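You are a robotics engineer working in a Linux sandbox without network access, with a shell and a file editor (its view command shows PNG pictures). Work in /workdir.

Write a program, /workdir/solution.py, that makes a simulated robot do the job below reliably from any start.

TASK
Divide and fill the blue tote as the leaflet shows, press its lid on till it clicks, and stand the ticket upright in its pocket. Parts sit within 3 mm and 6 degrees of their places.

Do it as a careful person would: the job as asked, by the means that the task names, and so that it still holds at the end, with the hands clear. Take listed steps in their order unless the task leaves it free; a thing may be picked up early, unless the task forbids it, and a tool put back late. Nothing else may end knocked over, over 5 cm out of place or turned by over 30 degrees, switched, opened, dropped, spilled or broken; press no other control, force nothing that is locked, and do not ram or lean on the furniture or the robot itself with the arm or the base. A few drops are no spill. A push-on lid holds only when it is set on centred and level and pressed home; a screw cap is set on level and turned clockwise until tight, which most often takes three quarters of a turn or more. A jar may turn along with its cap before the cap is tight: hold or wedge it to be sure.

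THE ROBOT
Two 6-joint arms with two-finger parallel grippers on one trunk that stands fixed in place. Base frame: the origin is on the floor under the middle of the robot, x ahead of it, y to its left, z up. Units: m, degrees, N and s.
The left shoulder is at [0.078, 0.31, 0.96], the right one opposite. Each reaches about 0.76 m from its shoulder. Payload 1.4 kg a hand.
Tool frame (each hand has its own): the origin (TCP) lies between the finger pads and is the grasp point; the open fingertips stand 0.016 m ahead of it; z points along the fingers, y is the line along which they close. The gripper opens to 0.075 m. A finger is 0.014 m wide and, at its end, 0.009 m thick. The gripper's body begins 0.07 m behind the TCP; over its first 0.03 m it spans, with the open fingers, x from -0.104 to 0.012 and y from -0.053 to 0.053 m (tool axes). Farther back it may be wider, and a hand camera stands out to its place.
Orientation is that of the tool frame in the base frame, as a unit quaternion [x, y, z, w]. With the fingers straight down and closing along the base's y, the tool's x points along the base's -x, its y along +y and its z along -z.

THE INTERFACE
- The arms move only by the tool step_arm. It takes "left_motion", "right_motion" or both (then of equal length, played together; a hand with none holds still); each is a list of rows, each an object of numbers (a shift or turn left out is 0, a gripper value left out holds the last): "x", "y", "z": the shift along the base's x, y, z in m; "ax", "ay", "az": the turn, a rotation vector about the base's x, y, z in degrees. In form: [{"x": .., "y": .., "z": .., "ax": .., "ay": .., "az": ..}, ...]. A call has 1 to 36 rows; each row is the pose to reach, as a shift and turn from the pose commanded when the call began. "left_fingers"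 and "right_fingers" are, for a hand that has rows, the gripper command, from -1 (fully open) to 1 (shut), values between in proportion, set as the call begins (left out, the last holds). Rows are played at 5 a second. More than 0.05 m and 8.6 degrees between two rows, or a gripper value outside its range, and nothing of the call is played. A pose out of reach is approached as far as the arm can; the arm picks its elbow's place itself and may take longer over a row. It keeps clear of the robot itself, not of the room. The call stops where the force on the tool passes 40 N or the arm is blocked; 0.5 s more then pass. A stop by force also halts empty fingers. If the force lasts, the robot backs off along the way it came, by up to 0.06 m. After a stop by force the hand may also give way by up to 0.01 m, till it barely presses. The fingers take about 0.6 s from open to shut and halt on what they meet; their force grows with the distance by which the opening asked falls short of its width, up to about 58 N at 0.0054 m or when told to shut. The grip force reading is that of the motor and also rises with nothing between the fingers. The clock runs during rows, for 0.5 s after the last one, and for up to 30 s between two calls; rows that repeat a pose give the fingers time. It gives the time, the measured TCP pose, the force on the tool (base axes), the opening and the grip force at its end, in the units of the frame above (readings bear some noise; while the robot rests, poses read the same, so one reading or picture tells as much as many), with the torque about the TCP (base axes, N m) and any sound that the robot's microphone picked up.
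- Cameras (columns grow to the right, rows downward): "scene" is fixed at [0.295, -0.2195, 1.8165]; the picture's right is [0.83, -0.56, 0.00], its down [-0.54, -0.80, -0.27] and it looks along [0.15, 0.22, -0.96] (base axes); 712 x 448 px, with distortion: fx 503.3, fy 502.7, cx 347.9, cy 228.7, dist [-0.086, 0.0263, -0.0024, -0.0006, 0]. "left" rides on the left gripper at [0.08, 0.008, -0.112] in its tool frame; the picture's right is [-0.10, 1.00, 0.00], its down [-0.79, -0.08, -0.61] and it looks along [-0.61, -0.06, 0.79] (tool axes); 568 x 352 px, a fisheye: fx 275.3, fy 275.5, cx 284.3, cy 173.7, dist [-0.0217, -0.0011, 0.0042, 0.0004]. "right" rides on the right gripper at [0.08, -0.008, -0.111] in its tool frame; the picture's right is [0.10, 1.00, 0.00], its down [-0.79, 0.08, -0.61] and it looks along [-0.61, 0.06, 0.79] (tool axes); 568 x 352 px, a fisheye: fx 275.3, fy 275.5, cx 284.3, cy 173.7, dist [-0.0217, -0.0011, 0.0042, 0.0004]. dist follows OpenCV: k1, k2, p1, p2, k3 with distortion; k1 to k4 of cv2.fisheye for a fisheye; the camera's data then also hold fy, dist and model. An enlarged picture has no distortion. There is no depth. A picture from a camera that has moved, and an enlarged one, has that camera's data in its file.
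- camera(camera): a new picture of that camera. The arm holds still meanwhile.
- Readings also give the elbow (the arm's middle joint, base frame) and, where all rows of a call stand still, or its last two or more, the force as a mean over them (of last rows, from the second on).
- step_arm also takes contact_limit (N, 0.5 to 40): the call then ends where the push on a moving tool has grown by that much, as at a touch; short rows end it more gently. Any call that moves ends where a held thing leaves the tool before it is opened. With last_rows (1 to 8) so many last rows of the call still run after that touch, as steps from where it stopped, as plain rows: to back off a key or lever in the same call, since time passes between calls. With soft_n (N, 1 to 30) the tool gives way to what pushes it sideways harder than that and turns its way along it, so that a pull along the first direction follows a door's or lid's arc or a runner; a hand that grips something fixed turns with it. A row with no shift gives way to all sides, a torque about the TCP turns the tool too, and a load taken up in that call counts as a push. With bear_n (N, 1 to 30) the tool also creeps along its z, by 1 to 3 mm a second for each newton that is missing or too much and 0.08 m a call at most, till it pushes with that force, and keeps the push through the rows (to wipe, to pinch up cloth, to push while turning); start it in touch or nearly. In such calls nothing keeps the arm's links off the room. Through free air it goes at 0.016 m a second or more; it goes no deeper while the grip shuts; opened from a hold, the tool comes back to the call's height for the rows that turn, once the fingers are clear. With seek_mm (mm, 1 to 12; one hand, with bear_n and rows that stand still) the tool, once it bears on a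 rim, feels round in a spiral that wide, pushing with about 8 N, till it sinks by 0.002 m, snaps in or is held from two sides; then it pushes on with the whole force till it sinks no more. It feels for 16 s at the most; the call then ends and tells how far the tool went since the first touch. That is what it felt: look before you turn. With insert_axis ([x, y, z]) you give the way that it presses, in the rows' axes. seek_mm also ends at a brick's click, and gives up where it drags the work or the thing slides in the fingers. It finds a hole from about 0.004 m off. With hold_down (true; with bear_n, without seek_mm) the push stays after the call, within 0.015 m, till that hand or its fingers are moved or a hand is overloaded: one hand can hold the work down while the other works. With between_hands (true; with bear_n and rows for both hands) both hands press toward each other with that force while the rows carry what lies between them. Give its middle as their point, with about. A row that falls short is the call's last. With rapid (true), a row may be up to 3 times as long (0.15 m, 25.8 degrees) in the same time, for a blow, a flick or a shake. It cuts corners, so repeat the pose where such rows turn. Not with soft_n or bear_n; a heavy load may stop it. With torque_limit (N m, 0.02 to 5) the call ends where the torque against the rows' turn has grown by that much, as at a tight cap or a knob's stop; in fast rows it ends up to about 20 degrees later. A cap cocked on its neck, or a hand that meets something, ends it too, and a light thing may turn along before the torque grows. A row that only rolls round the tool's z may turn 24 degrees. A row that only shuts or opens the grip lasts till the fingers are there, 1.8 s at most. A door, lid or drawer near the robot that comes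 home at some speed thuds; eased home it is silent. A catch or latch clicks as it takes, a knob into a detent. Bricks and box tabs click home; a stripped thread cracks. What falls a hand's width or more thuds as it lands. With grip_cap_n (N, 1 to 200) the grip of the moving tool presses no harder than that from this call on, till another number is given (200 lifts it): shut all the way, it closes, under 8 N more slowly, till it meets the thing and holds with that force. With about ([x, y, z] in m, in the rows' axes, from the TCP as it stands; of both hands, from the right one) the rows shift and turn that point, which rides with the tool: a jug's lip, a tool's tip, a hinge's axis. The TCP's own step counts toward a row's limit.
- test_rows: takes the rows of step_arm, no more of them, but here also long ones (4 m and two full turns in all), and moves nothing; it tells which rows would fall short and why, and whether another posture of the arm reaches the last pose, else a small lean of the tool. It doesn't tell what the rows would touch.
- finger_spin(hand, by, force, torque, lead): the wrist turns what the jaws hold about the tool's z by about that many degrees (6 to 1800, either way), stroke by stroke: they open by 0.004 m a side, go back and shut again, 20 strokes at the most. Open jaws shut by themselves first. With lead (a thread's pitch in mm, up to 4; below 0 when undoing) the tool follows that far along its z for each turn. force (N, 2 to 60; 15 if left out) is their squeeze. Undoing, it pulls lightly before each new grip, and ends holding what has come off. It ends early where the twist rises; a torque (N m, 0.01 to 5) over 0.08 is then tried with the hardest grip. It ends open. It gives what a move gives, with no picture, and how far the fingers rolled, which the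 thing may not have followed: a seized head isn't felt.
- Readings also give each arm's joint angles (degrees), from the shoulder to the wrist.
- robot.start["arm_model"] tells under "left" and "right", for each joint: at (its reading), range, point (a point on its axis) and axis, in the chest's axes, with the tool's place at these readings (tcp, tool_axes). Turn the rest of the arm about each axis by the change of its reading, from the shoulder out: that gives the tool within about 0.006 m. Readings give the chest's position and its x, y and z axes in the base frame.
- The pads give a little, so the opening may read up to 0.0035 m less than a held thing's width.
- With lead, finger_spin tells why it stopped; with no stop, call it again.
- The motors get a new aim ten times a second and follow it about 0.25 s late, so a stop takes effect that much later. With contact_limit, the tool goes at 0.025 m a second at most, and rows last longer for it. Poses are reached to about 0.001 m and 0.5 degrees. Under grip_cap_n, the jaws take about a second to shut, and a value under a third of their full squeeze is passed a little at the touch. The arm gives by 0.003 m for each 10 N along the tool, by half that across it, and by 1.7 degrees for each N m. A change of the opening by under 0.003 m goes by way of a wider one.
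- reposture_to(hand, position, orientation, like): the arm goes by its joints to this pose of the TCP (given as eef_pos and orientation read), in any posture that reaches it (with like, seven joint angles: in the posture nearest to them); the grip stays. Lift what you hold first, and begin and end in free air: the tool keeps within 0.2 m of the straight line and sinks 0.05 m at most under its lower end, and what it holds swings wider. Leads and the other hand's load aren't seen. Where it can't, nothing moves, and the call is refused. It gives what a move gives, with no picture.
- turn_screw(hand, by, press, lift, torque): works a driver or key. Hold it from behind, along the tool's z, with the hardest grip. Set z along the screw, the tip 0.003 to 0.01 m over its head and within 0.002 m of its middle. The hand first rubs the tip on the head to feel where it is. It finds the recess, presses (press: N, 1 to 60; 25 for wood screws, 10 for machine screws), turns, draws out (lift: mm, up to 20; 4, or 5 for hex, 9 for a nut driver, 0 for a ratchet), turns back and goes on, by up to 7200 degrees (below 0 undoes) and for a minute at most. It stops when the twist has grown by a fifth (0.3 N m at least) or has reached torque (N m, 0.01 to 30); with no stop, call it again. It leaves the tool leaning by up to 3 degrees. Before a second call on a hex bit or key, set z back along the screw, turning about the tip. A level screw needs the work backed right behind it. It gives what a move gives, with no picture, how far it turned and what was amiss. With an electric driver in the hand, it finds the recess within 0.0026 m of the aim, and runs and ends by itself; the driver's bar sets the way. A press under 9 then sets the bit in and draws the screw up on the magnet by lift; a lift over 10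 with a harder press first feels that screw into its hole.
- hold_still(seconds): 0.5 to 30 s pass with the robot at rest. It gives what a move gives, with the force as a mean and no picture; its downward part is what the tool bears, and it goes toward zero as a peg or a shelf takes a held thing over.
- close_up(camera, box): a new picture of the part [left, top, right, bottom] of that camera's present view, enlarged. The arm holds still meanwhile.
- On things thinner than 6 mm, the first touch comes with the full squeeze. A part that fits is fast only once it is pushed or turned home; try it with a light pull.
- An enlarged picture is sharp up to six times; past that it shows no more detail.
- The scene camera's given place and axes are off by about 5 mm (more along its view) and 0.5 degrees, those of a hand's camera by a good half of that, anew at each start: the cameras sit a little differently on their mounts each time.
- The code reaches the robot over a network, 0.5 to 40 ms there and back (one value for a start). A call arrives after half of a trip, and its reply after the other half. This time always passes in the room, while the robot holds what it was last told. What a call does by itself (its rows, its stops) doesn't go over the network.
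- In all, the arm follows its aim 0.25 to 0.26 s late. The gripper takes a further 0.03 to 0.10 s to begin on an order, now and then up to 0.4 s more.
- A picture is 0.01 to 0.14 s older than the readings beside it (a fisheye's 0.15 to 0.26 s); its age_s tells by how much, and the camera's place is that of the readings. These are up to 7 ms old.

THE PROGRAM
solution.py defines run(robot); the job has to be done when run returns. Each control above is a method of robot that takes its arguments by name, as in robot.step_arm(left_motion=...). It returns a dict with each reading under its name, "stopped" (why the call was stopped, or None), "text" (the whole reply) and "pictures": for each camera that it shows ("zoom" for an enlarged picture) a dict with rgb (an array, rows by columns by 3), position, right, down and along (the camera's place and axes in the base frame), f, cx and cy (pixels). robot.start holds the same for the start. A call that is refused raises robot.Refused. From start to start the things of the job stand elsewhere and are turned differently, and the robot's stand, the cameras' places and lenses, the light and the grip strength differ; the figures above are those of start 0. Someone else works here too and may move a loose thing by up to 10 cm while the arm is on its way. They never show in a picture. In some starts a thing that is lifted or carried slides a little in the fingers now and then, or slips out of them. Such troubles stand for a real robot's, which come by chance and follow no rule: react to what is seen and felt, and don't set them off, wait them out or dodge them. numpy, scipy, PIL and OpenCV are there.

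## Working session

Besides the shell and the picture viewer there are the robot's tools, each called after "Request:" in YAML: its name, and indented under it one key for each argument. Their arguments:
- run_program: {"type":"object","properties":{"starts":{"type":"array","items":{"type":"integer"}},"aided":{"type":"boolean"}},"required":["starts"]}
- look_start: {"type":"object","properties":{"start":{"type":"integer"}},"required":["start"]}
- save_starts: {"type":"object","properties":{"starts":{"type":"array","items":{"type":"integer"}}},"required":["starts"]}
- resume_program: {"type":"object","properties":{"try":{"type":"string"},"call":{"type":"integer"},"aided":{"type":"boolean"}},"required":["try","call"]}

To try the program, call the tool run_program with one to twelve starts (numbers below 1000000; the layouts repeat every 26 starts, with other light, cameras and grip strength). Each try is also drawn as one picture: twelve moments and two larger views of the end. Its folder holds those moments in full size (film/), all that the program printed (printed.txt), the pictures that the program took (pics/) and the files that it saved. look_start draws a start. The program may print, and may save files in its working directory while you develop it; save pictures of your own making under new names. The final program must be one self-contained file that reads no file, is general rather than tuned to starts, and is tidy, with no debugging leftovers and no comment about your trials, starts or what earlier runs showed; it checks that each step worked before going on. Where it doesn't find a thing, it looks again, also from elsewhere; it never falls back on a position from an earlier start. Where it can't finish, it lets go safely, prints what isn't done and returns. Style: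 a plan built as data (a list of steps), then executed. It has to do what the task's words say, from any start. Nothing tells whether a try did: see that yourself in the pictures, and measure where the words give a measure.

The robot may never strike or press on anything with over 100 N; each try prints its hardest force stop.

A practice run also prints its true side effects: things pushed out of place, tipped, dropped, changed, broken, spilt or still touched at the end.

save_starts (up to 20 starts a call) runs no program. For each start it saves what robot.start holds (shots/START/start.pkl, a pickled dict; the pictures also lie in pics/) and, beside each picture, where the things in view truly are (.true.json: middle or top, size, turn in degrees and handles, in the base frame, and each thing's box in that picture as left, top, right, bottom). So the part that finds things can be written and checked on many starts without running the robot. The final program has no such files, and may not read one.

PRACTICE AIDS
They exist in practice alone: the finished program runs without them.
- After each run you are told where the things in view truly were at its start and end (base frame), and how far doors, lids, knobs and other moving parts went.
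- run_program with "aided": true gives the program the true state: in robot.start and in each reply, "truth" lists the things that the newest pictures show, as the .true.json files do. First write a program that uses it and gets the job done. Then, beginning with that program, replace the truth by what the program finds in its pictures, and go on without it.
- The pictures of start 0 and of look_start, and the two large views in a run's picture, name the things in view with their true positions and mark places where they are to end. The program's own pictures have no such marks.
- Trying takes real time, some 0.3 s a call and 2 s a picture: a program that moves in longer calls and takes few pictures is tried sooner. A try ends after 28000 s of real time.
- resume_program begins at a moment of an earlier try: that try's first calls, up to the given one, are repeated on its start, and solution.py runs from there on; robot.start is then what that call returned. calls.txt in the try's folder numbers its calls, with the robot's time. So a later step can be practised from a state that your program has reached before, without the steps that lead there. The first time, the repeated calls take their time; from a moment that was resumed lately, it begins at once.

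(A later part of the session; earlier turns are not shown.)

```bash
cd /workdir/dev; cat src/h_plan.py src/i_work.py
```

```text
# ---------------------------------------------------------------- choosing grips

RESERVE, TRUNK_RADIUS = 8, 182


class Hold:
    """Where the tool sits on a thing, how wide the thing is there, how far the fingers open and how hard they shut.

    The thing is let go `fall` above its goal.
    """

    def __init__(self, pose, width, opening, cost=0.0, force=FULL_FORCE, fall=0.0):
        self.pose, self.width, self.opening, self.cost, self.force, self.fall = pose, width, opening, cost, force, fall


def tip_at(x, y, z, heading, tilt):
    """The tool pose that puts the middle of the fingertips at a point."""
    return shift(x, y, z) @ pointing(heading, tilt) @ shift(z=-16)


def holds(shape, toppled=False):
    """The ways to hold a thing; a toppled tube is held leaning enough to stand it up, or else across its middle."""
    if shape in TUBES:
        tilts, width = (52, 58) if toppled else range(22, 60, 6), 2 * shape.radius
        across = [Hold(tip_at(4, 0, z, 0, tilt), width, width + gap, abs(tilt - 105) / 25 + abs(z - 30) / 16 + 40 / gap, 16)
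                  for tilt in range(75, 140, 15) for z in (14, 30, 46) for gap in (10, 22) if toppled]
        return across + [Hold(tip_at(6.5 * sine, 0, 46 + 3 * sine - deeper, 0, tilt), width, width + 22,
                              (tilt - 22) / 25 - deeper / 5, 16, max(0, deeper - 2))
                         for tilt, sine in zip(tilts, np.sin(np.radians(tilts))) for deeper in (0, 8)]
    if shape is LID:
        return [Hold(tip_at(0, 0, np.clip(20 + tilt / 2, 40, 45), heading, tilt), width, min(width + 22, OPEN), cost + abs(tilt - 28) / 25)
                for heading, width, cost in ((90, 64, 0), (0, 12, 2)) for tilt in (22, 28, 34, 40, 44, 47, 50, 53)]
    if shape is TOTE:
        return [Hold(shift(x, y) @ turn("z", heading + flip) @ tip_at(-6, 0, 30, 0, 0), 4.6, 24)
                for x, y, heading in ((0, 56, 0), (64.5, -5.5, 90), (-64.5, -5.5, 90)) for flip in (0, 180)]
    if shape is TICKET:
        return [Hold(tip_at(0, 3, 29, 90, 0), 64, OPEN)]
    middle, depth = (0, 15) if shape is LONG else (-5.5, 12)
    return [Hold(shift(middle) @ turn("z", flip) @ tip_at(-7 + tilt / 5, 0, shape.height - depth, 0, tilt),
                 3, 24, abs(tilt - 10) / 25) for flip in (0, 180) for tilt in range(-20, 50, 10)]


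def symmetries(shape, pose):
    """The turns that leave a thing as it is; for a toppled tube, those that let the hand come from above."""
    ways = [turn("z", angle) for angle in range(0, 360, 15 if shape in TUBES else 180 if shape in (LONG, LID, TICKET) else 360)]
    if tilt_of(pose) < 45:
        return ways
    return [way @ flip for way in ways if (pose @ way)[2, 0] < -0.82 for flip in (np.eye(4), shift(z=shape.height) @ turn("x", 180))]


class Grip:
    """A way of taking a thing to a goal."""

    def __init__(self, cost, arm, thing, hold, start, end):
        self.cost, self.arm, self.thing, self.hold, self.start, self.end = cost, arm, thing, hold, start, end

    def is_firm(self):
        """Whether the opening suits the thing, the pads giving a little."""
        return max(self.hold.width - 4, 0.7) < self.arm.width < self.hold.width + 2


def effort(arm, pose, width, obstacles, reserve=0):
    """How awkward a tool pose is: infinite where it touches something or leaves less reach than `reserve`."""
    if arm.margin(pose) < 0:
        return np.inf
    beyond = place(turn("z", arm.radial(pose[:, 3])), [reserve, 0, 20])
    margin = min(arm.margin(pose), arm.margin(shift(*beyond) @ pose)) - reserve / 4
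    if margin < 0:
        return np.inf
    points = place(pose, hand_points(width))
    room = min(14, points[:, 2].min() - TABLE, np.hypot(*points[points[:, 2] < 930, :2].T).min(initial=999) - TRUNK_RADIUS,
               clearance(points[points[:, 2] < 830], obstacles))
    askew = abs(arm.joints(pose)[5]) / 150 + 12 * pose[2, 1]**2
    return 6 / (margin + 4) + 16 / (room + 3) + askew if room > 0.8 else np.inf


def best_grips(arms, thing, goals, obstacles, reserve=0):
    """For each goal, the easiest way for one of the arms to take a thing there."""
    def easiest(arm, hold, pose, width, reserve=0):
        return min(((effort(arm, pose @ way @ hold.pose, width, obstacles, reserve), way) for way in symmetries(thing.shape, pose)),
                   key=lambda pair: pair[0])

    picks = [(arm, hold, *easiest(arm, hold, thing.pose, hold.opening, reserve))
             for arm, hold in itertools.product(arms, holds(thing.shape, tilt_of(thing.pose) > 45))]
    for goal in goals:
        grips = [Grip(np.inf, None, thing, None, None, None)]
        for arm, hold, cost, start in picks:
            if cost < np.inf:
                more, end = easiest(arm, hold, shift(z=hold.fall) @ goal, hold.width + 3)
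                grips.append(Grip(hold.cost + cost + more, arm, thing, hold, start, end))
        yield min(grips, key=lambda grip: grip.cost)


def best_grip(arms, thing, goal, obstacles, reserve=0):
    return next(best_grips(arms, thing, [goal], obstacles, reserve))


# ---------------------------------------------------------------- handling things

SURE = {TOTE: 0.6, CLOSED: 0.5, LID: 0.6, RACK: 0.45, LONG: 0.5, SHORT: 0.5, TICKET: 0.35, SLEEVE: 0.35, FERRULE: 0.35, SPACER: 0.35}
IN_HAND = (2, 1, 2, 0.3, 2, 0.4), (5, 2, 6, 0.3, 8, 0.4)
EDGE_ON = 0.1, 1, 0.1, 0.3, 0.1, 0.4
DRAWS = (12, 6), (20, 10), (28, 14), (36, 20)
FLOOR = 4.0
PLACES = {LONG: [shift(0, y, FLOOR) for y in (13, -24)], SHORT: [standing(x, 0, FLOOR, 90) for x in (-21.5, 21.5)],
          **{tube: [shift(x, y, FLOOR) for x in (0, -43, 43)] for tube, y in zip(TUBES, (34.5, -5.5, -40))}}


def corners(thing, margin=14):
    shape = thing.shape
    low, high = ([-shape.radius] * 2 + [0], [shape.radius] * 2 + [60]) if shape in TUBES else (shape.low.min(0), shape.high.max(0))
    return place(thing.pose, list(itertools.product(*zip(np.subtract(low, margin), np.add(high, margin)))))


class Worker(Scene):
    """Picks things up and sets them down, looking before each touch."""
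    grip = None

    def refit(self, view, thing, *spreads):
        """Update a thing from a view, trying the spreads in turn; tell whether it was seen."""
        for spread in spreads:
            match = view.fit(self.group(thing), thing.pose, spread, self.others(thing))
            if thing is self.rack and match.score > 0.35:
                match = self.refit_rack(view, match)
            if match.score > SURE[thing.shape] and match.points > 45:
                thing.put(match.pose, thing.base)
                return True
        return False

    def refit_rack(self, view, match):
        """Better a match of the rack by seeing how each plate sits and leans in its slot."""
        rack = self.rack
        for _ in range(2):
            rack.put(match.pose)
            for part in self.things:
                if part.base is rack:
                    self.refit(view, part, (1.5, 0.1, 0.02, 3, 0.02, 0.02))
            match = view.fit(self.group(rack), levelled(rack.pose, rack.position[2]), CLOSE, self.others(rack))
        return match

    def refit_held(self, view):
        """See how the held thing sits: square to the pads, along which it can slide and turn."""
        thing, hold = self.grip.thing, self.grip.hold.pose
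        thing.local = twist(untwist(thing.local @ hold) * [1, 1, 1, 0, 1, 0]) @ inverse(hold)
        if thing.shape in (LONG, SHORT) and self.grip.is_firm():
            self.refit(view, thing, EDGE_ON)
            thing.put(view.fit_ends(thing.shape, thing.pose), thing.base)
            return self.refit(view, thing, EDGE_ON)
        order = [1, 0, 2, 4, 3, 5] if abs(hold[0, 1]) > 0.7 else slice(None)
        return self.grip.is_firm() and self.refit(view, thing, *np.array(IN_HAND)[:, order])

    def traces(self, views, thing, area):
        """Where the views may show a thing at rest, as (match, pose); a tube may have toppled."""
        others = [(other.shape, other.pose) for other in self.things if thing not in (other, other.base)]
        rests = [(self.group(thing), np.eye(4), MAT if thing is self.tote else RACK_FLOOR if thing is self.rack else TABLE)]
        if thing.shape in TUBES:
            toppled = thing.shape.toppled
            shape, offset = appearance(thing.shape, toppled)
            rests += [([(shape, toppled @ offset)], toppled, floor) for floor in (TABLE, MAT + 42)]
        if thing is self.lid:
            rests += [(alone(LID), np.eye(4), MAT + 42)]
        for group, offset, floor in rests:
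            for _, match in self.spot(views, group, floor, area, others):
                pose = match.pose if thing in (self.tote, self.lid) else levelled(match.pose, floor) @ offset
                turned = thing in (self.tote, self.rack) and pose[:3, 0] @ thing.pose[:3, 0] < 0
                afloat = floor > RACK_FLOOR and apart(match.pose, self.tote.pose) > 85 or abs(match.pose[2, 3] - floor) > 20
                if match.score > max(SURE[thing.shape], 0.45) and match.points > 90 and not turned and not afloat:
                    if clearance(place(pose, [[0, 0, 45 if thing is self.lid else thing.shape.height / 2]]), others) > 8:
                        yield match, pose

    def find(self, arm, thing):
        """Look for a thing that isn't where it was, from one side after another and at last all over the table."""
        found = []
        for side in ALL_ROUND:
            found += self.traces(self.circle(arm, thing.position, [side], 150), thing, thing.position[:2] + [[-200], [200]])
            if any(match.score > SURE[thing.shape] + 0.2 and match.points > 140 for match, _ in found):
                break
        else:
            found += self.traces(self.sweep(), thing, AREA)
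        if not found:
            raise Trouble(f"the {thing.name} can't be found")
        _, pose = max(found, key=lambda trace: trace[0].merit - apart(trace[1], thing.pose) / 2000)
        note("FOUND", thing.name, pose[:3, 3], (pose - thing.pose)[:3, 3], round(tilt_of(pose)), [(round(m.score, 2), m.points) for m, _ in found])
        if thing.shape in TUBES and tilt_of(pose) < 45 and np.abs(place(inverse(self.tote.pose), pose[:3, 3])[:2]).max() < 55:
            thing.put(self.tote.pose @ levelled(inverse(self.tote.pose) @ pose, FLOOR), self.tote)
        else:
            thing.put(pose)

    def hover(self, arm, stand, target, heights, tolerance, width=None, rise=35):
        """Bring the tool to `target(height)`, which depends on `stand`, till the camera sees it there."""
        stage, held = 0, self.grip and self.grip.thing
        for _ in range(8):
            arm.settle(arm.within_reach(target(heights[stage])), rise, width=width if stage or held else 0)
            view = self.view(arm, np.vstack([corners(thing) for thing in (stand, held) if thing]))
            if held and not (self.refit_held(view) or stage and self.grip.is_firm()):
                raise Trouble(f"the {held.name} isn't seen in the fingers")
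            if not self.refit(view, stand, NEAR if tilt_of(stand.pose) < 45 else LYING):
                self.find(arm, stand)
                raise Trouble(f"the {stand.name} wasn't where it had been")
            point = held.local if held else shift(z=16)
            wanted, reached = arm.within_reach(target(heights[stage])) @ point, arm.pose @ point
            error, off = untwist(inverse(wanted) @ reached), apart(wanted, reached)
            note("hover", stand.name, error)
            if stage and off < tolerance and np.abs(error[3:]).max() < 1.5 * tolerance:
                break
            stage = int(off < 15)
        if not stage or off > 2 * tolerance + 1 or arm.margin(target(0)) < -4:
            raise Trouble(f"the hand doesn't come to rest over the {stand.name}")

    def fetch(self, grip):
        """Line the fingers up over a thing and grip it."""
        arm, thing, hold = grip.arm, grip.thing, grip.hold

        def gripped():
            """The thing's pose once the fingers have shut: they set a leaning divider straight."""
            racked = thing.base is self.rack and thing.shape is not TICKET
            return self.rack.pose @ levelled(thing.local, 0) if racked else thing.pose

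        thing.put(thing.pose @ grip.start, thing.base)
        self.call(arm)
        self.hover(arm, thing.base or thing, lambda z: shift(z=z) @ gripped() @ hold.pose, (60, 28), 2.0, hold.opening)
        arm.move(gripped() @ hold.pose, step=10, rest=2)
        note("down", untwist(inverse(arm.target) @ arm.pose))
        arm.grip(0, hold.force)
        note("width", arm.width)
        if not grip.is_firm():
            arm.grip(hold.opening)
            arm.lift(70)
            raise Trouble(f"the fingers missed the {thing.name}")
        thing.put(gripped(), arm)
        thing.local[1, 3] = 0 if thing is not self.tote else thing.local[1, 3]
        self.grip = grip

    def release(self, gap, base=None):
        arm, thing = self.grip.arm, self.grip.thing
        self.grip = None
        thing.put(thing.pose, base)
        arm.grip(min(arm.width + gap, OPEN))
        arm.lift(70)

    def easiest(self, shape, goal):
        """The best grip on any thing of a shape that isn't in its place yet; one that is in the tote comes first."""
        loose = [thing for thing in self.things if thing.shape is shape and not thing.in_place]
        if not loose:
            self.note_tubes(self.sweep())
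            raise Trouble(f"a {shape.name} is missing")
        loose = [thing for thing in loose if thing.base is self.tote] or loose
        return min((best_grip(self.arms, thing, self.tote.pose @ goal, self.others(thing)) for thing in loose),
                   key=lambda grip: (grip.cost, grip.thing.position[0]))

    def take(self, shape, goal):
        """Pick up the handiest thing of a shape, unless one is held; return the arm, the thing and its goal."""
        if not self.grip:
            grip = self.easiest(shape, goal)
            for _ in range(2):
                if grip.cost == np.inf and shape in TUBES + (LID,):
                    self.relay(grip.thing, self.tote.pose @ goal, self.others(grip.thing))
                    grip = self.easiest(shape, goal)
            if grip.cost == np.inf:
                raise Trouble(f"the {shape.name} is out of reach")
            note("TAKE", shape.name, grip.arm.side, round(180 - tilt_of(grip.hold.pose)), round(grip.cost, 1))
            racked = grip.thing.base is self.rack
            self.fetch(grip)
            if racked:
                self.draw_rack()
            grip.arm.lift(85)
        return self.grip.arm, self.grip.thing, goal @ self.grip.end

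    def drawn_racks(self):
        """Poses of the rack a little nearer than it first stood."""
        return [self.rack_home @ shift(y=-way) @ turn("z", sense * angle) for way, angle in DRAWS for sense in (-1, 1)]

    def short_cost(self, rack, tote):
        """How hard it is to take the short dividers that are left from the rack to the tote, at those poses."""
        others = [(other.shape, other.pose) for other in self.things if other.base is None and other not in (self.rack, self.tote)]
        if clearance(place(rack, RACK.top_edge()[0]), others + [(TOTE, tote)]) < 3:
            return np.inf
        others += [(RACK, rack), (TOTE, tote)] + [(LONG, tote @ goal) for goal in PLACES[LONG]]
        return max((best_grip([self.left], Thing(SHORT, rack @ levelled(part.local, 0)), tote @ goal, others, RESERVE).cost
                    for part in self.things if part.base is self.rack and part.shape is SHORT for goal in PLACES[SHORT]), default=0)

    def draw_rack(self):
        """Draw the rack a little nearer by the gripped divider, if those behind it are hard to reach."""
        arm, rack = self.grip.arm, self.rack
        places = [levelled(pose, rack.position[2]) for pose in [rack.pose] + self.drawn_racks()]
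        choice = np.argmin([max(self.short_cost(pose, self.tote.pose), 6) for pose in places])
        if choice:
            note("DRAW", choice, np.array([self.short_cost(pose, self.tote.pose) for pose in places]))
            in_hand = inverse(arm.pose) @ rack.pose
            arm.drag(places[choice] @ inverse(places[0]) @ arm.pose)
            note("DRAW", untwist(inverse(places[choice]) @ arm.pose @ in_hand))
            rack.put(levelled(arm.pose @ in_hand, rack.position[2]))

    def free_spots(self, thing):
        """Places among the other things where a thing can stand on the table, the nearest first."""
        about = np.array([other.position for other in self.things if other.base is None] + [self.berth[:3, 3] + [90, -250, 0]])
        yaws = np.add((0, -25, 25, -45, 45) if thing is self.lid else (0,), bearing(thing.pose[:, 0]))
        spots = [standing(x, y, TABLE, yaw) for x in np.arange(self.berth[0, 3], about[:, 0].max(), 20)
                 for y in np.arange(about[:, 1].min(), about[:, 1].max(), 20) for yaw in yaws]
        rim, others = thing.shape.top_edge()[0] * [1, 1, 0.2], self.others(thing)
        far = max(place(thing.pose, rim)[:, 0].max(), about[:, 0].max() + 20)
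        for spot in sorted(spots, key=lambda spot: apart(spot, thing.pose))[:400 * len(yaws)]:
            points = place(spot, rim)
            if points[:, 0].max() <= far and clearance(points, others) > 22 and (thing is self.lid or apart(spot, self.berth) > 160):
                yield spot

    def best_stop(self, thing, stops, later, most):
        """Of (stop, goal) pairs, the first from which a thing easily goes on, or the best of `most`, as (cost, grip, stop)."""
        ways = [(np.inf, None, None)]
        for (stop, goal), grip in zip(stops, best_grips(self.arms, thing, (stop for stop, _ in stops), self.others(thing))):
            if grip.cost < np.inf:
                onward = best_grip(self.arms, Thing(thing.shape, stop), goal, later, 2 * RESERVE)
                ways.append((onward.cost + grip.cost / 10, grip, stop))
                if onward.cost < 5.5 or len(ways) > most:
                    break
        return min(ways, key=lambda way: way[0])

    def relay(self, thing, goal, later):
        """Set a thing that no grip takes to its goal on a free spot from which one does, among the `later` bodies.

        A toppled tube that can't be stood up is laid down so that it can.
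        """
        spots = list(self.free_spots(thing))
        cost, grip, spot = self.best_stop(thing, [(spot, goal) for spot in spots], later, 40)
        if cost == np.inf and tilt_of(thing.pose) > 45:
            stops = [(spot @ turn("z", yaw) @ thing.shape.toppled, spot) for spot in spots[::3] for yaw in range(0, 180, 30)]
            cost, grip, spot = self.best_stop(thing, stops, later, 60)
        if cost == np.inf:
            raise Trouble(f"the {thing.name} is out of reach")
        note("RELAY", thing.name, thing.position, spot[:3, 3], grip.arm.side, round(180 - tilt_of(grip.hold.pose)))
        self.fetch(grip)
        grip.arm.lift(85)
        self.set_down(spot @ grip.end)

    def set_down(self, spot):
        """Put the held thing on the table."""
        arm, thing = self.grip.arm, self.grip.thing
        arm.settle(shift(z=40) @ spot @ inverse(thing.local), 45)
        self.refit_held(self.view(arm, corners(thing)))
        arm.settle(shift(z=20) @ spot @ inverse(thing.local), 30)
        arm.move(shift(z=-3) @ spot @ inverse(thing.local), step=7, rest=2)
        self.release(18)
        thing.put(shift(*(thing.pose - spot)[:2, 3]) @ spot)

    def offset(self, thing, goal):
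        return untwist(inverse(self.tote.pose @ goal) @ thing.pose)

    def line_up(self, goal, heights, tolerance=1.0, rise=35):
        arm, thing = self.grip.arm, self.grip.thing
        self.hover(arm, self.tote, lambda z: self.tote.pose @ shift(z=z) @ goal @ inverse(thing.local), heights, tolerance, rise=rise)

    def guide(self, poses, swing=0.0):
        """Lead the held thing through poses in the tote's frame, the first joint pulling `swing` degrees aside."""
        arm, thing = self.grip.arm, self.grip.thing
        poses = [self.tote.pose @ pose @ inverse(thing.local) for pose in poses]
        arm.target = poses[-1]
        arm.play([arm.joints(pose) + [swing, 0, 0, 0, 0, 0] for pose in poses + poses[-1:] * 2])

    def lower(self, goal, path):
        """Lower the held thing along (x, y, z) steps from its goal; tell the height that it got to."""
        arm, thing = self.grip.arm, self.grip.thing
        self.guide([goal @ shift(*step) for step in path])
        note("lower", path[-1][2], self.offset(thing, goal), arm.reply[arm.side + "_ft_force"])
        return self.offset(thing, goal)[2]

    def sink(self, goal, heights, ahead=0.0):
        """Lower the held thing to one height after another, each step steered against the stray of the last."""
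        steer = np.zeros(3)
        for z in heights:
            wanted = np.array([ahead if z < 30 else ahead / 2, 0, z])
            self.lower(goal, [wanted + steer])
            yield z, self.offset(self.grip.thing, goal)
            steer = np.clip(steer + [0.65, 0.55, 0.4] * (wanted - self.offset(self.grip.thing, goal)[:3]), [-4, -4, -9], 4)

    def slide_in(self, mouth, bias, heights, rise=35):
        """A plate comes down a little to one end of its slot and slides along till that end drops in too."""
        outward = (inverse(self.tote.pose @ mouth) @ turn("z", self.grip.arm.radial(self.tote.position)))[:2, :2]
        along, inward = np.array([np.sign(outward[0] @ [1, -1]), 0]), np.array([0, -outward[1, 0]])
        slide = (-1.2, 0, 5), (-1.2, 0.5, 0.5), (0.3, 1, -0.5), (1.8, 1, -1.5), (1.8, 0.5, -5), (0.6, 0, -8)
        self.line_up(mouth @ shift(*(bias - 1.2) * along), heights, rise=rise)
        return self.lower(mouth, [(*(bias + x) * along + y * inward, z) for x, y, z in slide])

    def recover(self):
        """Rise clear after a trouble, and look for a thing that has left the fingers."""
        for arm in self.arms:
            if arm.pose[2, 3] < 860:
                if 0.7 < arm.width < 8 and not self.grip:
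                    arm.grip(arm.width + 12)
                arm.lift(865 - arm.pose[2, 3])
        if self.grip:
            self.grip.arm.grip(0, self.grip.hold.force)
            if not self.grip.is_firm():
                arm, thing, self.grip = self.grip.arm, self.grip.thing, None
                note("DROP", thing.name, thing.position, place(inverse(self.tote.pose), thing.position))
                thing.put(levelled(thing.pose, TABLE))
                self.find(arm, thing)

    def withdraw(self):
        """Set down whatever is still held, and take both hands away."""
        if self.grip:
            arm, thing = self.grip.arm, self.grip.thing
            spots = (spot @ way for spot in self.free_spots(thing) for way in symmetries(thing.shape, spot))
            self.set_down(next((spot for spot in spots if arm.margin(shift(z=40) @ spot @ inverse(thing.local)) > 0),
                               self.tote.pose @ shift(z=44)))
        for arm in self.arms:
            self.park(arm)
```

```bash
cd /workdir/dev; cat src/j_job.py src/k_run.py; cat devtail.py xa.py x17.py t60.py
```

```text
# ---------------------------------------------------------------- the steps of the job

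BIASES = 0, -0.6, 0.6, -1.2, 1.2, 0
RIB_TOP, EASY = 41.0, 11.5
LID_PLACE = shift(z=38)
TICKET_PLACE = shift(0, -64, FLOOR)


def cornered(end, x, z, lean=8):
    """The ticket at its pocket, with the lower corner at that end down at `x` and `z`."""
    return standing(end * x, -66.5, z, -1.3 * end) @ turn("x", lean) @ turn("y", 4.5 * end) @ shift(-32 * end)


class Packer(Worker):
    """Each step does its part of the job and checks it, or raises Trouble."""

    def choose_berth(self):
        """Settle how the tote is to stand, on its spot or just beside it, so that the hands can put everything in."""
        arm, home = self.left, self.tote.position
        ticket = next(part for part in self.things if part.shape is TICKET)
        racks = [self.rack.pose] + self.drawn_racks()[-2:]
        moves = [(0, 0), (arm.radial(home), -25), (bearing(home), 30)]
        rim = [place(turn("z", angle), [88, 0, 25]) for angle in range(0, 360, 10)]

        def berth(move, yaw):
            return standing(*place(standing(*home, move[0]), [move[1], 0, 0]), arm.radial(home) + yaw)

        @functools.cache
        def cost(move, yaw):
            pose = berth(move, yaw)
            return 20 / np.clip(clearance(place(pose, rim), self.others(self.tote)), 2, 15) + np.minimum([
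                min(self.short_cost(rack, pose) + (rack is not racks[0]) for rack in racks),
                best_grip([arm], ticket, pose @ cornered(self.far_end(pose), 28, 20), [(CLOSED, pose)], RESERVE).cost,
                best_grip(self.arms, Thing(LID, pose @ LID_PLACE), pose @ LID_PLACE, []).cost / 2], 15).sum()

        def bother(move, yaw):
            return abs(move[1]) / 40 + abs(wrap(arm.radial(home) + yaw - bearing(self.tote.pose[:, 0]))) / 180 + abs(wrap(2 * yaw)) / 100

        least = np.inf
        for move, yaw in sorted(itertools.product(moves, [side + yaw for side in (0, 180) for yaw in range(-20, 21, 5)]), key=lambda way: bother(*way)):
            if bother(move, yaw) + EASY < least:
                total = bother(move, yaw) + max(cost(move, yaw - 5), cost(move, yaw + 5), EASY)
                least, self.berth = (total, berth(move, yaw)) if total < least else (least, self.berth)

    def face_tote(self):
        note("YAW", bearing(self.tote.pose[:, 0]), bearing(self.berth[:, 0]))
        for _ in range(5):
            angle = wrap(bearing(self.berth[:, 0]) - bearing(self.tote.pose[:, 0]))
            if abs(angle) < 6 and apart(self.tote.pose, self.berth) < 15:
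                return
            self.turn_tote(self.left, angle)
        raise Trouble("the tote doesn't turn")

    def ready_lid(self):
        """Bring the lid nearer now if the filled tote would stand in the hand's way."""
        later = [(FILLED, self.tote.pose)] + [(shape, pose) for shape, pose in self.others(self.lid) if shape not in TUBES]
        if best_grip(self.arms, self.lid, self.tote.pose @ LID_PLACE, later, 1.5 * RESERVE).cost == np.inf:
            self.relay(self.lid, self.tote.pose @ LID_PLACE, later)

    def turn_tote(self, arm, angle):
        """Take the tote by its wall to its berth, and turn it as far towards the angle as the wrist goes."""
        tote = self.tote

        def sweep(hold):
            poses = [standing(*self.berth[:2, 3], tote.position[2], bearing(tote.pose[:, 0]) + part) @ hold.pose
                     for part in np.linspace(0, angle, int(abs(angle) / 6) + 2)]
            return list(itertools.takewhile(lambda pose: effort(arm, pose, hold.opening, [], 12) < np.inf, poses))

        hold = max(holds(TOTE), key=lambda hold: len(sweep(hold)) - effort(arm, tote.pose @ hold.pose, hold.opening, self.others(tote)))
        self.fetch(Grip(0, arm, tote, hold, np.eye(4), np.eye(4)))
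        poses = sweep(hold)
        arm.lift(20)
        arm.move(shift(z=24) @ poses[0], step=15)
        arm.play([arm.joints(shift(z=24) @ pose) for pose in poses])
        arm.move(shift(z=-3) @ poses[-1], step=9, rest=2)
        self.release(14)
        if not self.refit(self.view(arm, corners(tote)), tote, ROUGH):
            self.find(arm, tote)

    def inspect(self, view, thing, goal, spread):
        """Look at a thing that was put into the tote; return whether it is seen, and its offset from its goal."""
        thing.put(self.tote.pose @ goal, self.tote)
        thing.tries += 1
        self.refit(view, self.tote, NEAR)
        seen = self.refit(view, thing, spread)
        note("PLACED", thing.name, seen, place(inverse(self.tote.pose), thing.position), self.offset(thing, goal))
        return seen, self.offset(thing, goal)

    def slot_divider(self, shape, goal):
        arm, thing, goal = self.take(shape, goal)
        for bias in BIASES:
            height = self.slide_in(goal @ shift(z=RIB_TOP - FLOOR), bias, (24, 11))
            if height > -3.5:
                thing.put(shift(z=min(2.5 - height, 0)) @ thing.pose, arm)
            elif (height := self.lower(goal, [(0, 0, z) for z in (23, 17, 11, 5, -1, -3)])) < 12:
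                break
            arm.lift(54 - self.offset(thing, goal)[2])
        else:
            raise Trouble(f"the {thing.name} doesn't go into its slots")
        if height > 1.5:
            self.lower(goal, [(0, 0, -4 - min(height, 5))])
        self.release(8, self.tote)
        for view in self.circle(arm, self.tote.position, [(40, 15, 250)]):
            seen, offset = self.inspect(view, thing, goal, (0.7, 1.5, 5, 2, 4, 1.5))
            if thing.tries < 3 and (not seen or max(abs(offset[1:])) > 4):
                raise Trouble(f"the {thing.name} isn't home in its slots")
        thing.put(self.tote.pose @ goal, self.tote)
        thing.in_place = True

    def stand_tube(self, shape, goal):
        arm, thing, goal = self.take(shape, goal)
        for _ in range(4):
            self.line_up(goal @ shift(0.5), (76, 50), 1.2)
            if self.lower_tube(thing, goal):
                break
            arm.lift(62 - self.offset(thing, goal)[2])
        else:
            raise Trouble(f"the {thing.name} doesn't go into its cell")
        self.release(9, self.tote)
        _, offset = self.inspect(self.view(arm, corners(self.tote)), thing, goal, (3, 3, 0.5, 0.3, 0.3, 0.01))
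        along, across = goal[:2, :2] @ (offset[:2] + [0.7, 0])
        off = np.hypot(along, min(abs(across), 2))
        if shape is not SLEEVE and off > 2.2 + 0.2 * thing.tries:
            raise Trouble(f"the {thing.name} stands {off:.1f} mm off its place")
        thing.put(self.tote.pose @ goal, self.tote)
        thing.in_place = True

    def lower_tube(self, tube, goal):
        """Lower a tube till it stands, or till the fingers are just above the dividers; tell whether it got so far."""
        least = TOTE.height + 1 - FLOOR - place(inverse(tube.local), hand_points(self.grip.hold.width))[:, 2].min()
        for z, offset in self.sink(goal, np.maximum((44, 39, 33, 27, 17, 9, 2, -1.5, -2, -3, -4), least), 1.4):
            if z < max(least + 0.1, 0) and offset[2] < max(least + 2, 1) or z < 20 and offset[2] > 33:
                break
        return offset[2] < max(least, 0) + 6

    def clicked(self):
        return any("snap" in arm.heard for arm in self.arms)

    def close_tote(self):
        if not self.lid.in_place:
            self.set_lid()
        if not self.clicked():
            self.press_lid()
        if not self.clicked():
            self.lid.in_place = False
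            raise Trouble("the lid didn't click")
        self.tote.shape = CLOSED
        self.things = [thing for thing in self.things if thing.base is not self.tote and thing is not self.lid]

    def set_lid(self):
        arm, lid, goal = self.take(LID, LID_PLACE)
        for _ in range(5):
            self.line_up(goal, (50, 35), 1.2)
            for z, offset in self.sink(goal, (30, 25, 20, 15, 11, 9, 6, 3, 0, -2, -3, -4)):
                if z == 15:
                    self.refit(self.view(arm, corners(self.tote)), self.tote, CLOSE)
                if z < 0 and offset[2] < 2.5 and np.hypot(*offset[:2]) < 2.5:
                    self.release(20)
                    lid.in_place = True
                    return
                if offset[2] > z + 12:
                    break
            arm.lift(45 - offset[2])
        raise Trouble("the lid doesn't go over the rim")

    def press_lid(self):
        """Press ever harder on the middle of the handle, with the fingers shut, till the lid snaps."""
        def touching(arm, tilt, z=0):
            return shift(*place(self.lid.pose, [0, 0, 54 + z])) @ tip_at(0, 0, 0, arm.radial(self.lid.position), tilt)

        arm, tilt = min(itertools.product(self.arms, (10, 20, 30, 40)),
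                        key=lambda way: effort(way[0], touching(*way), 0, [], 2 * RESERVE) + way[1] / 25)
        handle = functools.partial(touching, arm, tilt)
        self.call(arm)
        self.hover(arm, self.lid, handle, (40, 15), 1.5, width=0)
        arm.move(handle(), step=5, rest=2)
        for depth in range(30, 140, 12):
            clicked = self.clicked()
            arm.play([arm.pressing(handle(), depth)] * 3)
            note("press", depth, (arm.pose - handle())[:3, 3], arm.reply[arm.side + "_ft_force"])
            if clicked or arm.reply[arm.side + "_ft_force"][2] > 30:
                break
        arm.play([arm.joints(handle())] * 2)
        arm.lift(60)

    def far_end(self, tote):
        """1 if the pocket's +x end is the one farther from the left shoulder, else -1."""
        return np.sign(np.cos(np.radians(bearing(tote[:, 0]) - self.left.radial(tote[:, 3]))))

    def pocket_ticket(self):
        """The ticket is held by its edges and leans outward, so that the fingers pass the lid.

        One corner goes in through the pocket's open front and follows its back to the end, till the other drops in.
        """
        end = self.far_end(self.tote.pose)
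        arm, ticket, _ = self.take(TICKET, cornered(end, 28, 20))

        def bottom():
            return place(inverse(self.tote.pose) @ ticket.pose, [[32, 0, 0], [-32, 0, 0]])

        def aim(x, z, steeper=0):
            lean = np.degrees(np.arctan((6 - ticket.local[0, 3]) / 29)) + spare
            return cornered(end, x, z, np.clip(lean, 6, 12) - steeper) @ self.grip.end

        def lead(start, goal, swing):
            self.guide([aim(*point) for point in np.linspace(start, goal, 4)[1:]], -end * arm.sign * swing)
            note("go", goal, bottom().ravel(), untwist(inverse(self.tote.pose) @ ticket.pose @ inverse(self.grip.end))[3:], arm.reply[arm.side + "_ft_force"])

        for spare in 2, 4, 0.5, 3:
            self.hover(arm, self.tote, lambda z: self.tote.pose @ aim(22, 30 + z) @ inverse(ticket.local), (50, 0), 1.5, rise=55)
            note("go", untwist(ticket.local))
            lead((22, 30), (22, 17), 0)
            lead((22, 17), (22, 17), 1.7)
            for x in range(38, 54, 3):
                lead((x - 6, 15), (x, 15), 1.5)
                if bottom()[:, 2].max() < 20.5:
                    break
            lead((35, 15, 0), (34, 8, 1.5), 1.0)
            seen = self.refit(self.view(arm, corners(self.tote)), self.tote, NEAR)
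            note("go", seen, bottom().ravel())
            if bottom()[:, 2].max() < 18.5 and bottom()[:, 1].mean() > -66:
                break
            arm.lift(30)
        else:
            raise Trouble("the ticket doesn't go into the pocket")
        self.release(20, self.tote)
        ticket.in_place = True

    def check_ticket(self):
        """Look at the pocket's front to see whether the ticket stands in it and hides the blue wall."""
        ticket = next(thing for thing in self.things if thing.shape is TICKET)
        face = [[(x, 0, z) for x in range(-24, 25, 6) for z in (24, 30, 36)]]
        inward = np.sign(wrap(bearing(self.tote.pose[:, 1]) - self.left.radial(self.tote.position)))
        for swing, tilt in (60, 15), (45, 25), (75, 5):
            for view in self.circle(self.left, place(self.tote.pose, [0, -50, 20]), [(inward * swing, tilt, 270)], 100):
                ticket.put(self.tote.pose @ TICKET_PLACE, self.tote)
                seen = self.refit(view, self.tote, NEAR) and self.refit(view, ticket, (1, 1.5, 4, 5, 2, 1))
                offset = self.offset(ticket, TICKET_PLACE)
                blue = likeness("blue", view.sample(view.rgb, view.project(place(ticket.pose, face))[0])).mean()
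                note("PLACED", "ticket", seen, offset, blue)
                if seen and blue < 0.4 and offset[2] < 5.5 and np.abs(offset[3:]).max() < 6:
                    return
        raise Trouble("the ticket isn't seen upright in its pocket")


# ---------------------------------------------------------------- the plan and its execution

TRIES = 7
PLAN = [
    ("find the things on the table", Packer.survey),
    ("choose how the tote is to stand", Packer.choose_berth),
    ("turn the tote towards the left hand", Packer.face_tote),
    ("have the lid within reach", Packer.ready_lid),
    *[(f"slot in a {shape.name}", Packer.slot_divider, shape, goal) for shape in (LONG, SHORT) for goal in PLACES[shape]],
    *[(f"stand a {shape.name} in its cell", Packer.stand_tube, shape, goal) for shape in TUBES for goal in PLACES[shape]],
    ("press the lid on till it clicks", Packer.close_tote),
    ("stand the ticket in its pocket", Packer.pocket_ticket),
    ("see that the ticket stands upright", Packer.check_ticket),
]


def attempt(robot, packer, words, action, *arguments):
    """Do a step, again after each trouble; tell whether it worked."""
    for count in range(TRIES):
        try:
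            if count:
                packer.recover()
            action(packer, *arguments)
            return True
        except (Trouble, robot.Refused, ValueError, cv2.error) as trouble:
            note("trouble", trouble)
            print(f"Trouble while trying to {words}: {trouble}")
    return False


def run(robot):
    packer = Packer(robot)
    done = len(list(itertools.takewhile(lambda step: attempt(robot, packer, *step), PLAN)))
    clear = attempt(robot, packer, "take the hands away", Packer.withdraw)
    undone = list(dict.fromkeys(step[0] for step in PLAN[done:])) + ["take the hands away"] * (not clear)
    print("Not done: " + "; ".join(undone) if undone else "The tote is filled and shut, and the ticket stands in its pocket.")


# ---------------------------------------------------------------- development only
import pickle, time, traceback
np.set_printoptions(suppress=True, linewidth=200, precision=1)
SHAPES = {s.name: s for s in (TOTE, CLOSED, LID, RACK, LONG, SHORT, TICKET) + TUBES}
class Proxy:
    def __init__(self, robot): self.robot, self.start, self.Refused, self.n, self.last, self.calls = robot, robot.start, robot.Refused, 0, robot.start, []
    def __getattr__(self, name):
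        def call(**k):
            r = getattr(self.robot, name)(**k); self.n += 1
            if name != 'close_up':
                self.last = r; self.calls.append((self.n, {a: b for a, b in r.items() if a not in ('pictures', 'truth')}))
                tail = r['text'].split('\n')[0]
                if 'commanded pose now' in r['text'] and not r['stopped'] or r.get('heard') and 'snap' not in str(r['heard']):
                    print('  #%d' % self.n, r['stopped'], [l[:150] for l in r['text'].split('\n') if any(w in l for w in ('click', 'thud', 'heard', 'sound', 'short'))])
            else: self.truth = r.get('truth')
            return r
        return call
FITS = []
NOTES = open('notes.txt', 'w')
def note(*a):
    print('#%d' % PROXY.n, *a, file=NOTES, flush=True)
    if a[0] in LOUD: print('#%d' % PROXY.n, *a)
LOUD = ('LID', 'PRESS', 'TROUBLE')
_init, _fit = View.__init__, View.fit
def init(self, picture, arm, hands):
    _init(self, picture, arm, hands); self.n = PROXY.n; self.truth = PROXY.truth
    self.rec = dict(n=self.n, side=arm.side, q=arm.q, f=self.focal, c=self.centre, hands=[(h.width, h.pose) for h in hands], truth=self.truth, offset=arm.offset, mount=arm.mount)
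def fit(self, group, guess, spread, others=()):
    m = _fit(self, group, guess, spread, others)
    FITS.append(dict(view=self.rec, offset=self.arm.offset, mount=self.arm.mount, group=[(s.name, p) for s, p in group], guess=guess, spread=spread, others=[(s.name, p) for s, p in others], pose=m.pose, score=m.score, points=m.points, info=m.information, last=self.n == PROXY.n))
    return m
View.__init__, View.fit = init, fit
def save(w, extra=None):
    ix = lambda b: None if b is None else b.side if isinstance(b, Arm) else w.things.index(b)
    pickle.dump(dict(arms=[{k: v for k, v in a.__dict__.items() if k not in ('robot', 'reply', 'lens')} for a in w.arms], lens=[{k: v for k, v in a.lens.items() if k != 'rgb'} for a in w.arms],
                     things=[(t.name, t.local, ix(t.base)) for t in w.things], extra=extra, n=PROXY.n), open('state%03d.pkl' % PROXY.n, 'wb'))
def restore(cls, robot, path):
    d = pickle.load(open(path, 'rb')); w = cls.__new__(cls); w.arms = []
    for a, lens in zip(d['arms'], d['lens']):
        arm = Arm.__new__(Arm); arm.__dict__.update(a); arm.robot, arm.lens, arm.reply = robot, lens, robot.start; w.arms.append(arm)
    w.left, w.right = w.arms; w.things = []
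    for n, local, _ in d['things']: t = Thing(SHAPES[n], local); w.things.append(t)
    for t, (_, _, b) in zip(w.things, d['things']): t.base = None if b is None else getattr(w, b) if isinstance(b, str) else w.things[b]
    w.tote, w.lid, w.rack = [[t for t in w.things if t.shape is s][0] for s in (TOTE, LID, RACK)]; PROXY.n = d['n']
    return w, d['extra']
job = run
def run(robot):
    global PROXY
    PROXY = Proxy(robot); t0 = time.time()
    try: main(PROXY)
    except Exception: traceback.print_exc(limit=-3, file=__import__('sys').stdout)
    finally: pickle.dump((FITS, PROXY.calls), open('log.pkl', 'wb')); print('calls', PROXY.n, 'time', PROXY.last['time'])
LOUD=('FOUND','RELAY','DROP','FEW','DRAW')
def main(robot): job(robot)
LOUD=('FOUND','RELAY','DROP','FEW','DRAW')
def main(robot):
    del PLAN[8:]
    job(robot)
from rp import *
import sys
LOG=[]; _f=View.fit
def fit(s,g,*a):
    m=_f(s,g,*a)
    if g[0][0].name=='ends': LOG.append('%s%.2f'%('FN'[not g[0][0].both],m.score))
    return m
View.fit=fit
for run in sys.argv[1:]:
    R=Run(run); local=None; last=-99; lastnm=0; rows=[]; full=0
    for n in sorted({f['n'] for f in R.fits}):
        F={}
        for f in R.at(n): F.setdefault(f['name'],f)
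        for nm in 'long divider','short divider':
            if nm in F and 'tote' in F and F[nm]['spread'][1] in(1,2) and F[nm]['view']['hands'][0][0]<4:
                d,t=F[nm],F['tote']; tr=d['view']['truth']; hand=forward(1,d['view']['q']+d['offset']); S=d['G'][0][0]
                new=n-last>9 or nm!=lastnm; lastnm=nm; last=n
                if new: local=inverse(hand)@d['guess']
                v=R.view(d); g=hand@local; LOG.clear()
                p=v.fit(alone(S),g,EDGE_ON,d['O']).pose
                p=v.fit_ends(S,p); m=v.fit(alone(S),p,EDGE_ON,d['O']); p=m.pose
                local=inverse(hand)@p; full+=LOG[-1][0]=='F'
                T=tpose([x for x in tr if x['name']=='blue tote'][0]); D=max([x for x in tr if x['name']==nm],key=lambda x:x['centre'][2])
                c=place(inverse(T),np.array(D['centre'])*1e3); rel=inverse(t['pose'])@p; k=0 if nm[0]=='l' else 1
                e=place(rel,[0,0,19])-c; e[k]*=np.sign(place(inverse(t['pose']),v.eye[:3,3])[k])
                pit=np.degrees(np.arcsin(((D['foot_top_z'][1]-D['foot_top_z'][0])*1e3-38)/(2*S.high[:,0].max())))
                rows.append([e[k],e[2],abs(np.degrees(np.arcsin(p[2,0])))-pit])
                if len(LOG)>1 or abs(e[k])>2 or abs(e[2])>2.5 or abs(rows[-1][2])>1.4: print(' ',n,nm[0],'now %4.1f %4.1f  pitch %4.1f true %4.1f score %.2f'%(e[k],e[2],np.degrees(np.arcsin(p[2,0])),pit,m.score),*LOG)
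    print(run,full,len(rows),np.median(rows,0),np.std(rows,0))
```

```bash
cd /workdir/dev; cat rp.py; cat a10.py; cat a12.py; ls /workdir; ls /workdir/*/ | head -30; python3 t60.py 038_start130
```

```text
from dv import *
SH={s.name:s for s in (TOTE,CLOSED,LID,RACK,LONG,SHORT,TICKET,GLINT,Ends(LONG,1))+TUBES}
NM={'tote':'blue tote','lid':'tote lid','long divider':'long divider','short divider':'short divider','ticket':'batch ticket','red sleeve':'anodised grip sleeve','chrome ferrule':'grooved chrome ferrule','black tube':'blacked spacer tube'}
class H:
    def __init__(s,w,p): s.width,s.pose=w,p
class Run:
    def __init__(s,name):
        s.dir=(glob.glob('/workdir/runs/%s'%name) or sorted(glob.glob('/workdir/runs/%s*'%name)))[-1]; s.fits,c=pickle.load(open(s.dir+'/log.pkl','rb')); s.calls=dict(c)
        zs=[int(l.split()[0]) for l in open(s.dir+'/calls.txt') if l.split()[-1]=='close_up']; s.files=dict(zip(zs,sorted(glob.glob(s.dir+'/pics/*zoom.png'),key=lambda p:int(p.split('/')[-1].split('_')[0]))))
        for f in s.fits: f['n']=f['view']['n']; f['G']=[(SH[n],p) for n,p in f['group']]; f['O']=[(SH[n],p) for n,p in f['others']]; f['name']=f['group'][0][0] if len(f['group'])==1 else 'rack'
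    WB=True
    def gain(s,side): return white_balance(cv2.imread(s.dir+'/pics/000_%s.png'%side)[...,::-1]) if s.WB else np.ones(3,np.float32)
    def view(s,f):
        r=f['view']; a=RecArm(r['side'],f['mount']); a.offset=f['offset']; a.q=r['q']; a.gain=s.gain(r['side'])
        raw=cv2.imread(s.files[r['n']])[...,::-1]
        off,a.offset,a.mount=a.offset,r['offset'],r['mount']
        v=View(dict(rgb=raw,f=r['f'],cx=r['c'][0],cy=r['c'][1]),a,[H(*h) for h in r['hands']]); v.raw=raw; a.offset,a.mount=off,f['mount']; return v
    def at(s,n): return [f for f in s.fits if f['n']==n]
    def pic(s,n,k=1,last=9):
        F=s.at(n)[-last:]; v=s.view(F[0]); im=overlay(v,[],k)
        for j,f in enumerate(F):
            for u in v.contour(f['G'],f['pose'],f['O'])[0]: cv2.circle(im,tuple(np.round(((u+.5)*k-.5)*8).astype(int)),6,[(0,255,0),(0,255,255),(0,0,255)][j%3],-1,cv2.LINE_AA,3)
        return im
    def table(s,a=0,b=9999):
        for f in s.fits:
            if a<=f['n']<=b and f['last']: print(f['n'],f['view']['side'][0],f['name'],'%.2f'%f['score'],f['points'],np.round(untwist(inverse(f['guess'])@f['pose']),1))
    def truth(s,n,name): return [(np.round(np.array(t['centre'])*1e3).astype(int).tolist(),t['yaw']) for t in s.at(n)[0]['view']['truth'] or [] if t['name']==NM[name]]
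    def show(s,ns,cols=3,size=None,k=1): mont([s.pic(n,k) if s.at(n) else cv2.imread(s.files[n]) for n in ns],cols,size,labels=ns)
from rp import *
import sys
R=Run(sys.argv[1]); ims=[]; ns=list(map(int,sys.argv[2:]))
for n in ns:
    F=R.at(n); v=R.view(F[0]); im=overlay(v,[],1,mask=False); v.free[:]=1
    e=[f for f in F if f['name']=='ends'][0]; d=[f for f in F if 'divider' in f['name']][-1]; S=d['G'][0][0]
    for u in v.contour([(Ends(S),np.eye(4))],d['pose'],d['O'])[0]: cv2.circle(im,tuple(u.astype(int)),1,(0,0,255),-1)
    ims.append(im[60:560,90:400]); print(n,[ (t['centre'],t['yaw'],t['tilt'],t['foot_top_z']) for t in d['view']['truth'] if t['name']==NM[S.name] and t['centre'][2]>0.767])
mont(ims,len(ns) if len(ns)<5 else 3,1600//min(len(ns),4),labels=ns)
from rp import *
import sys
ims=[];L=[]
for run,ns in (('037_start130',(151,156,158)),('038_start106',(60,62)),('038_start16',(197,))):
  R=Run(run)
  for n in ns:
    F=R.at(n); v=R.view(F[0]); d=[f for f in F if 'divider' in f['name']][-1]; S=d['G'][0][0]; v.free[:]=1
    px=v.contour([(Ends(S,1),np.eye(4))],d['pose'],())[0]
    c=px[-1].astype(int); raw=np.pad(v.raw,((0,100),(0,0),(0,0)))
    im=cv2.resize(raw[c[1]-50:c[1]+30,c[0]-18:c[0]+18,::-1],None,fx=7,fy=7,interpolation=cv2.INTER_CUBIC); cv2.circle(im,tuple(((px[-1]-c+[18,50]+.5)*7).astype(int)),3,(0,255,0),-1); ims.append(im); L.append(n)
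mont(ims,6,labels=L)
dev
pics
runs
shots
solution.py
start0
/workdir/dev/:
006_start18.pkl
006_start2.pkl
009_start14.pkl
a.py
a10.py
a11.py
a12.py
a13.py
a2.py
a3.py
a4.py
a5.py
a6.py
a7.py
a8.py
a9.py
b1.py
berths.pkl
build.sh
cases.py
core.py
d1.py
d2.py
devtail.py
dv.py
e1.py
ed.py
k0.py
lay.py
  142 s now -3.1 -5.7  pitch -1.8 true -0.0 score 0.95 F0.90
  144 s now -3.1 -7.2  pitch -1.9 true -0.0 score 0.96 F0.88
  148 s now -3.5 -7.6  pitch -1.7 true  0.5 score 0.95 F0.94
  150 s now -4.0 -8.2  pitch -1.9 true  0.5 score 0.96 F0.90
  152 s now -3.8 -7.6  pitch -1.9 true -0.0 score 0.96 F0.88
  156 s now -3.4 -7.1  pitch -1.7 true  0.5 score 0.94 F0.84 N0.87
  158 s now -3.9 -7.4  pitch -1.9 true  0.5 score 0.95 F0.84 N0.87
  160 s now -4.1 -7.6  pitch -2.0 true -0.0 score 0.96 F0.89
038_start130 16 18 [-0.7  -1.33  0.57] [1.98 3.78 0.81]
```

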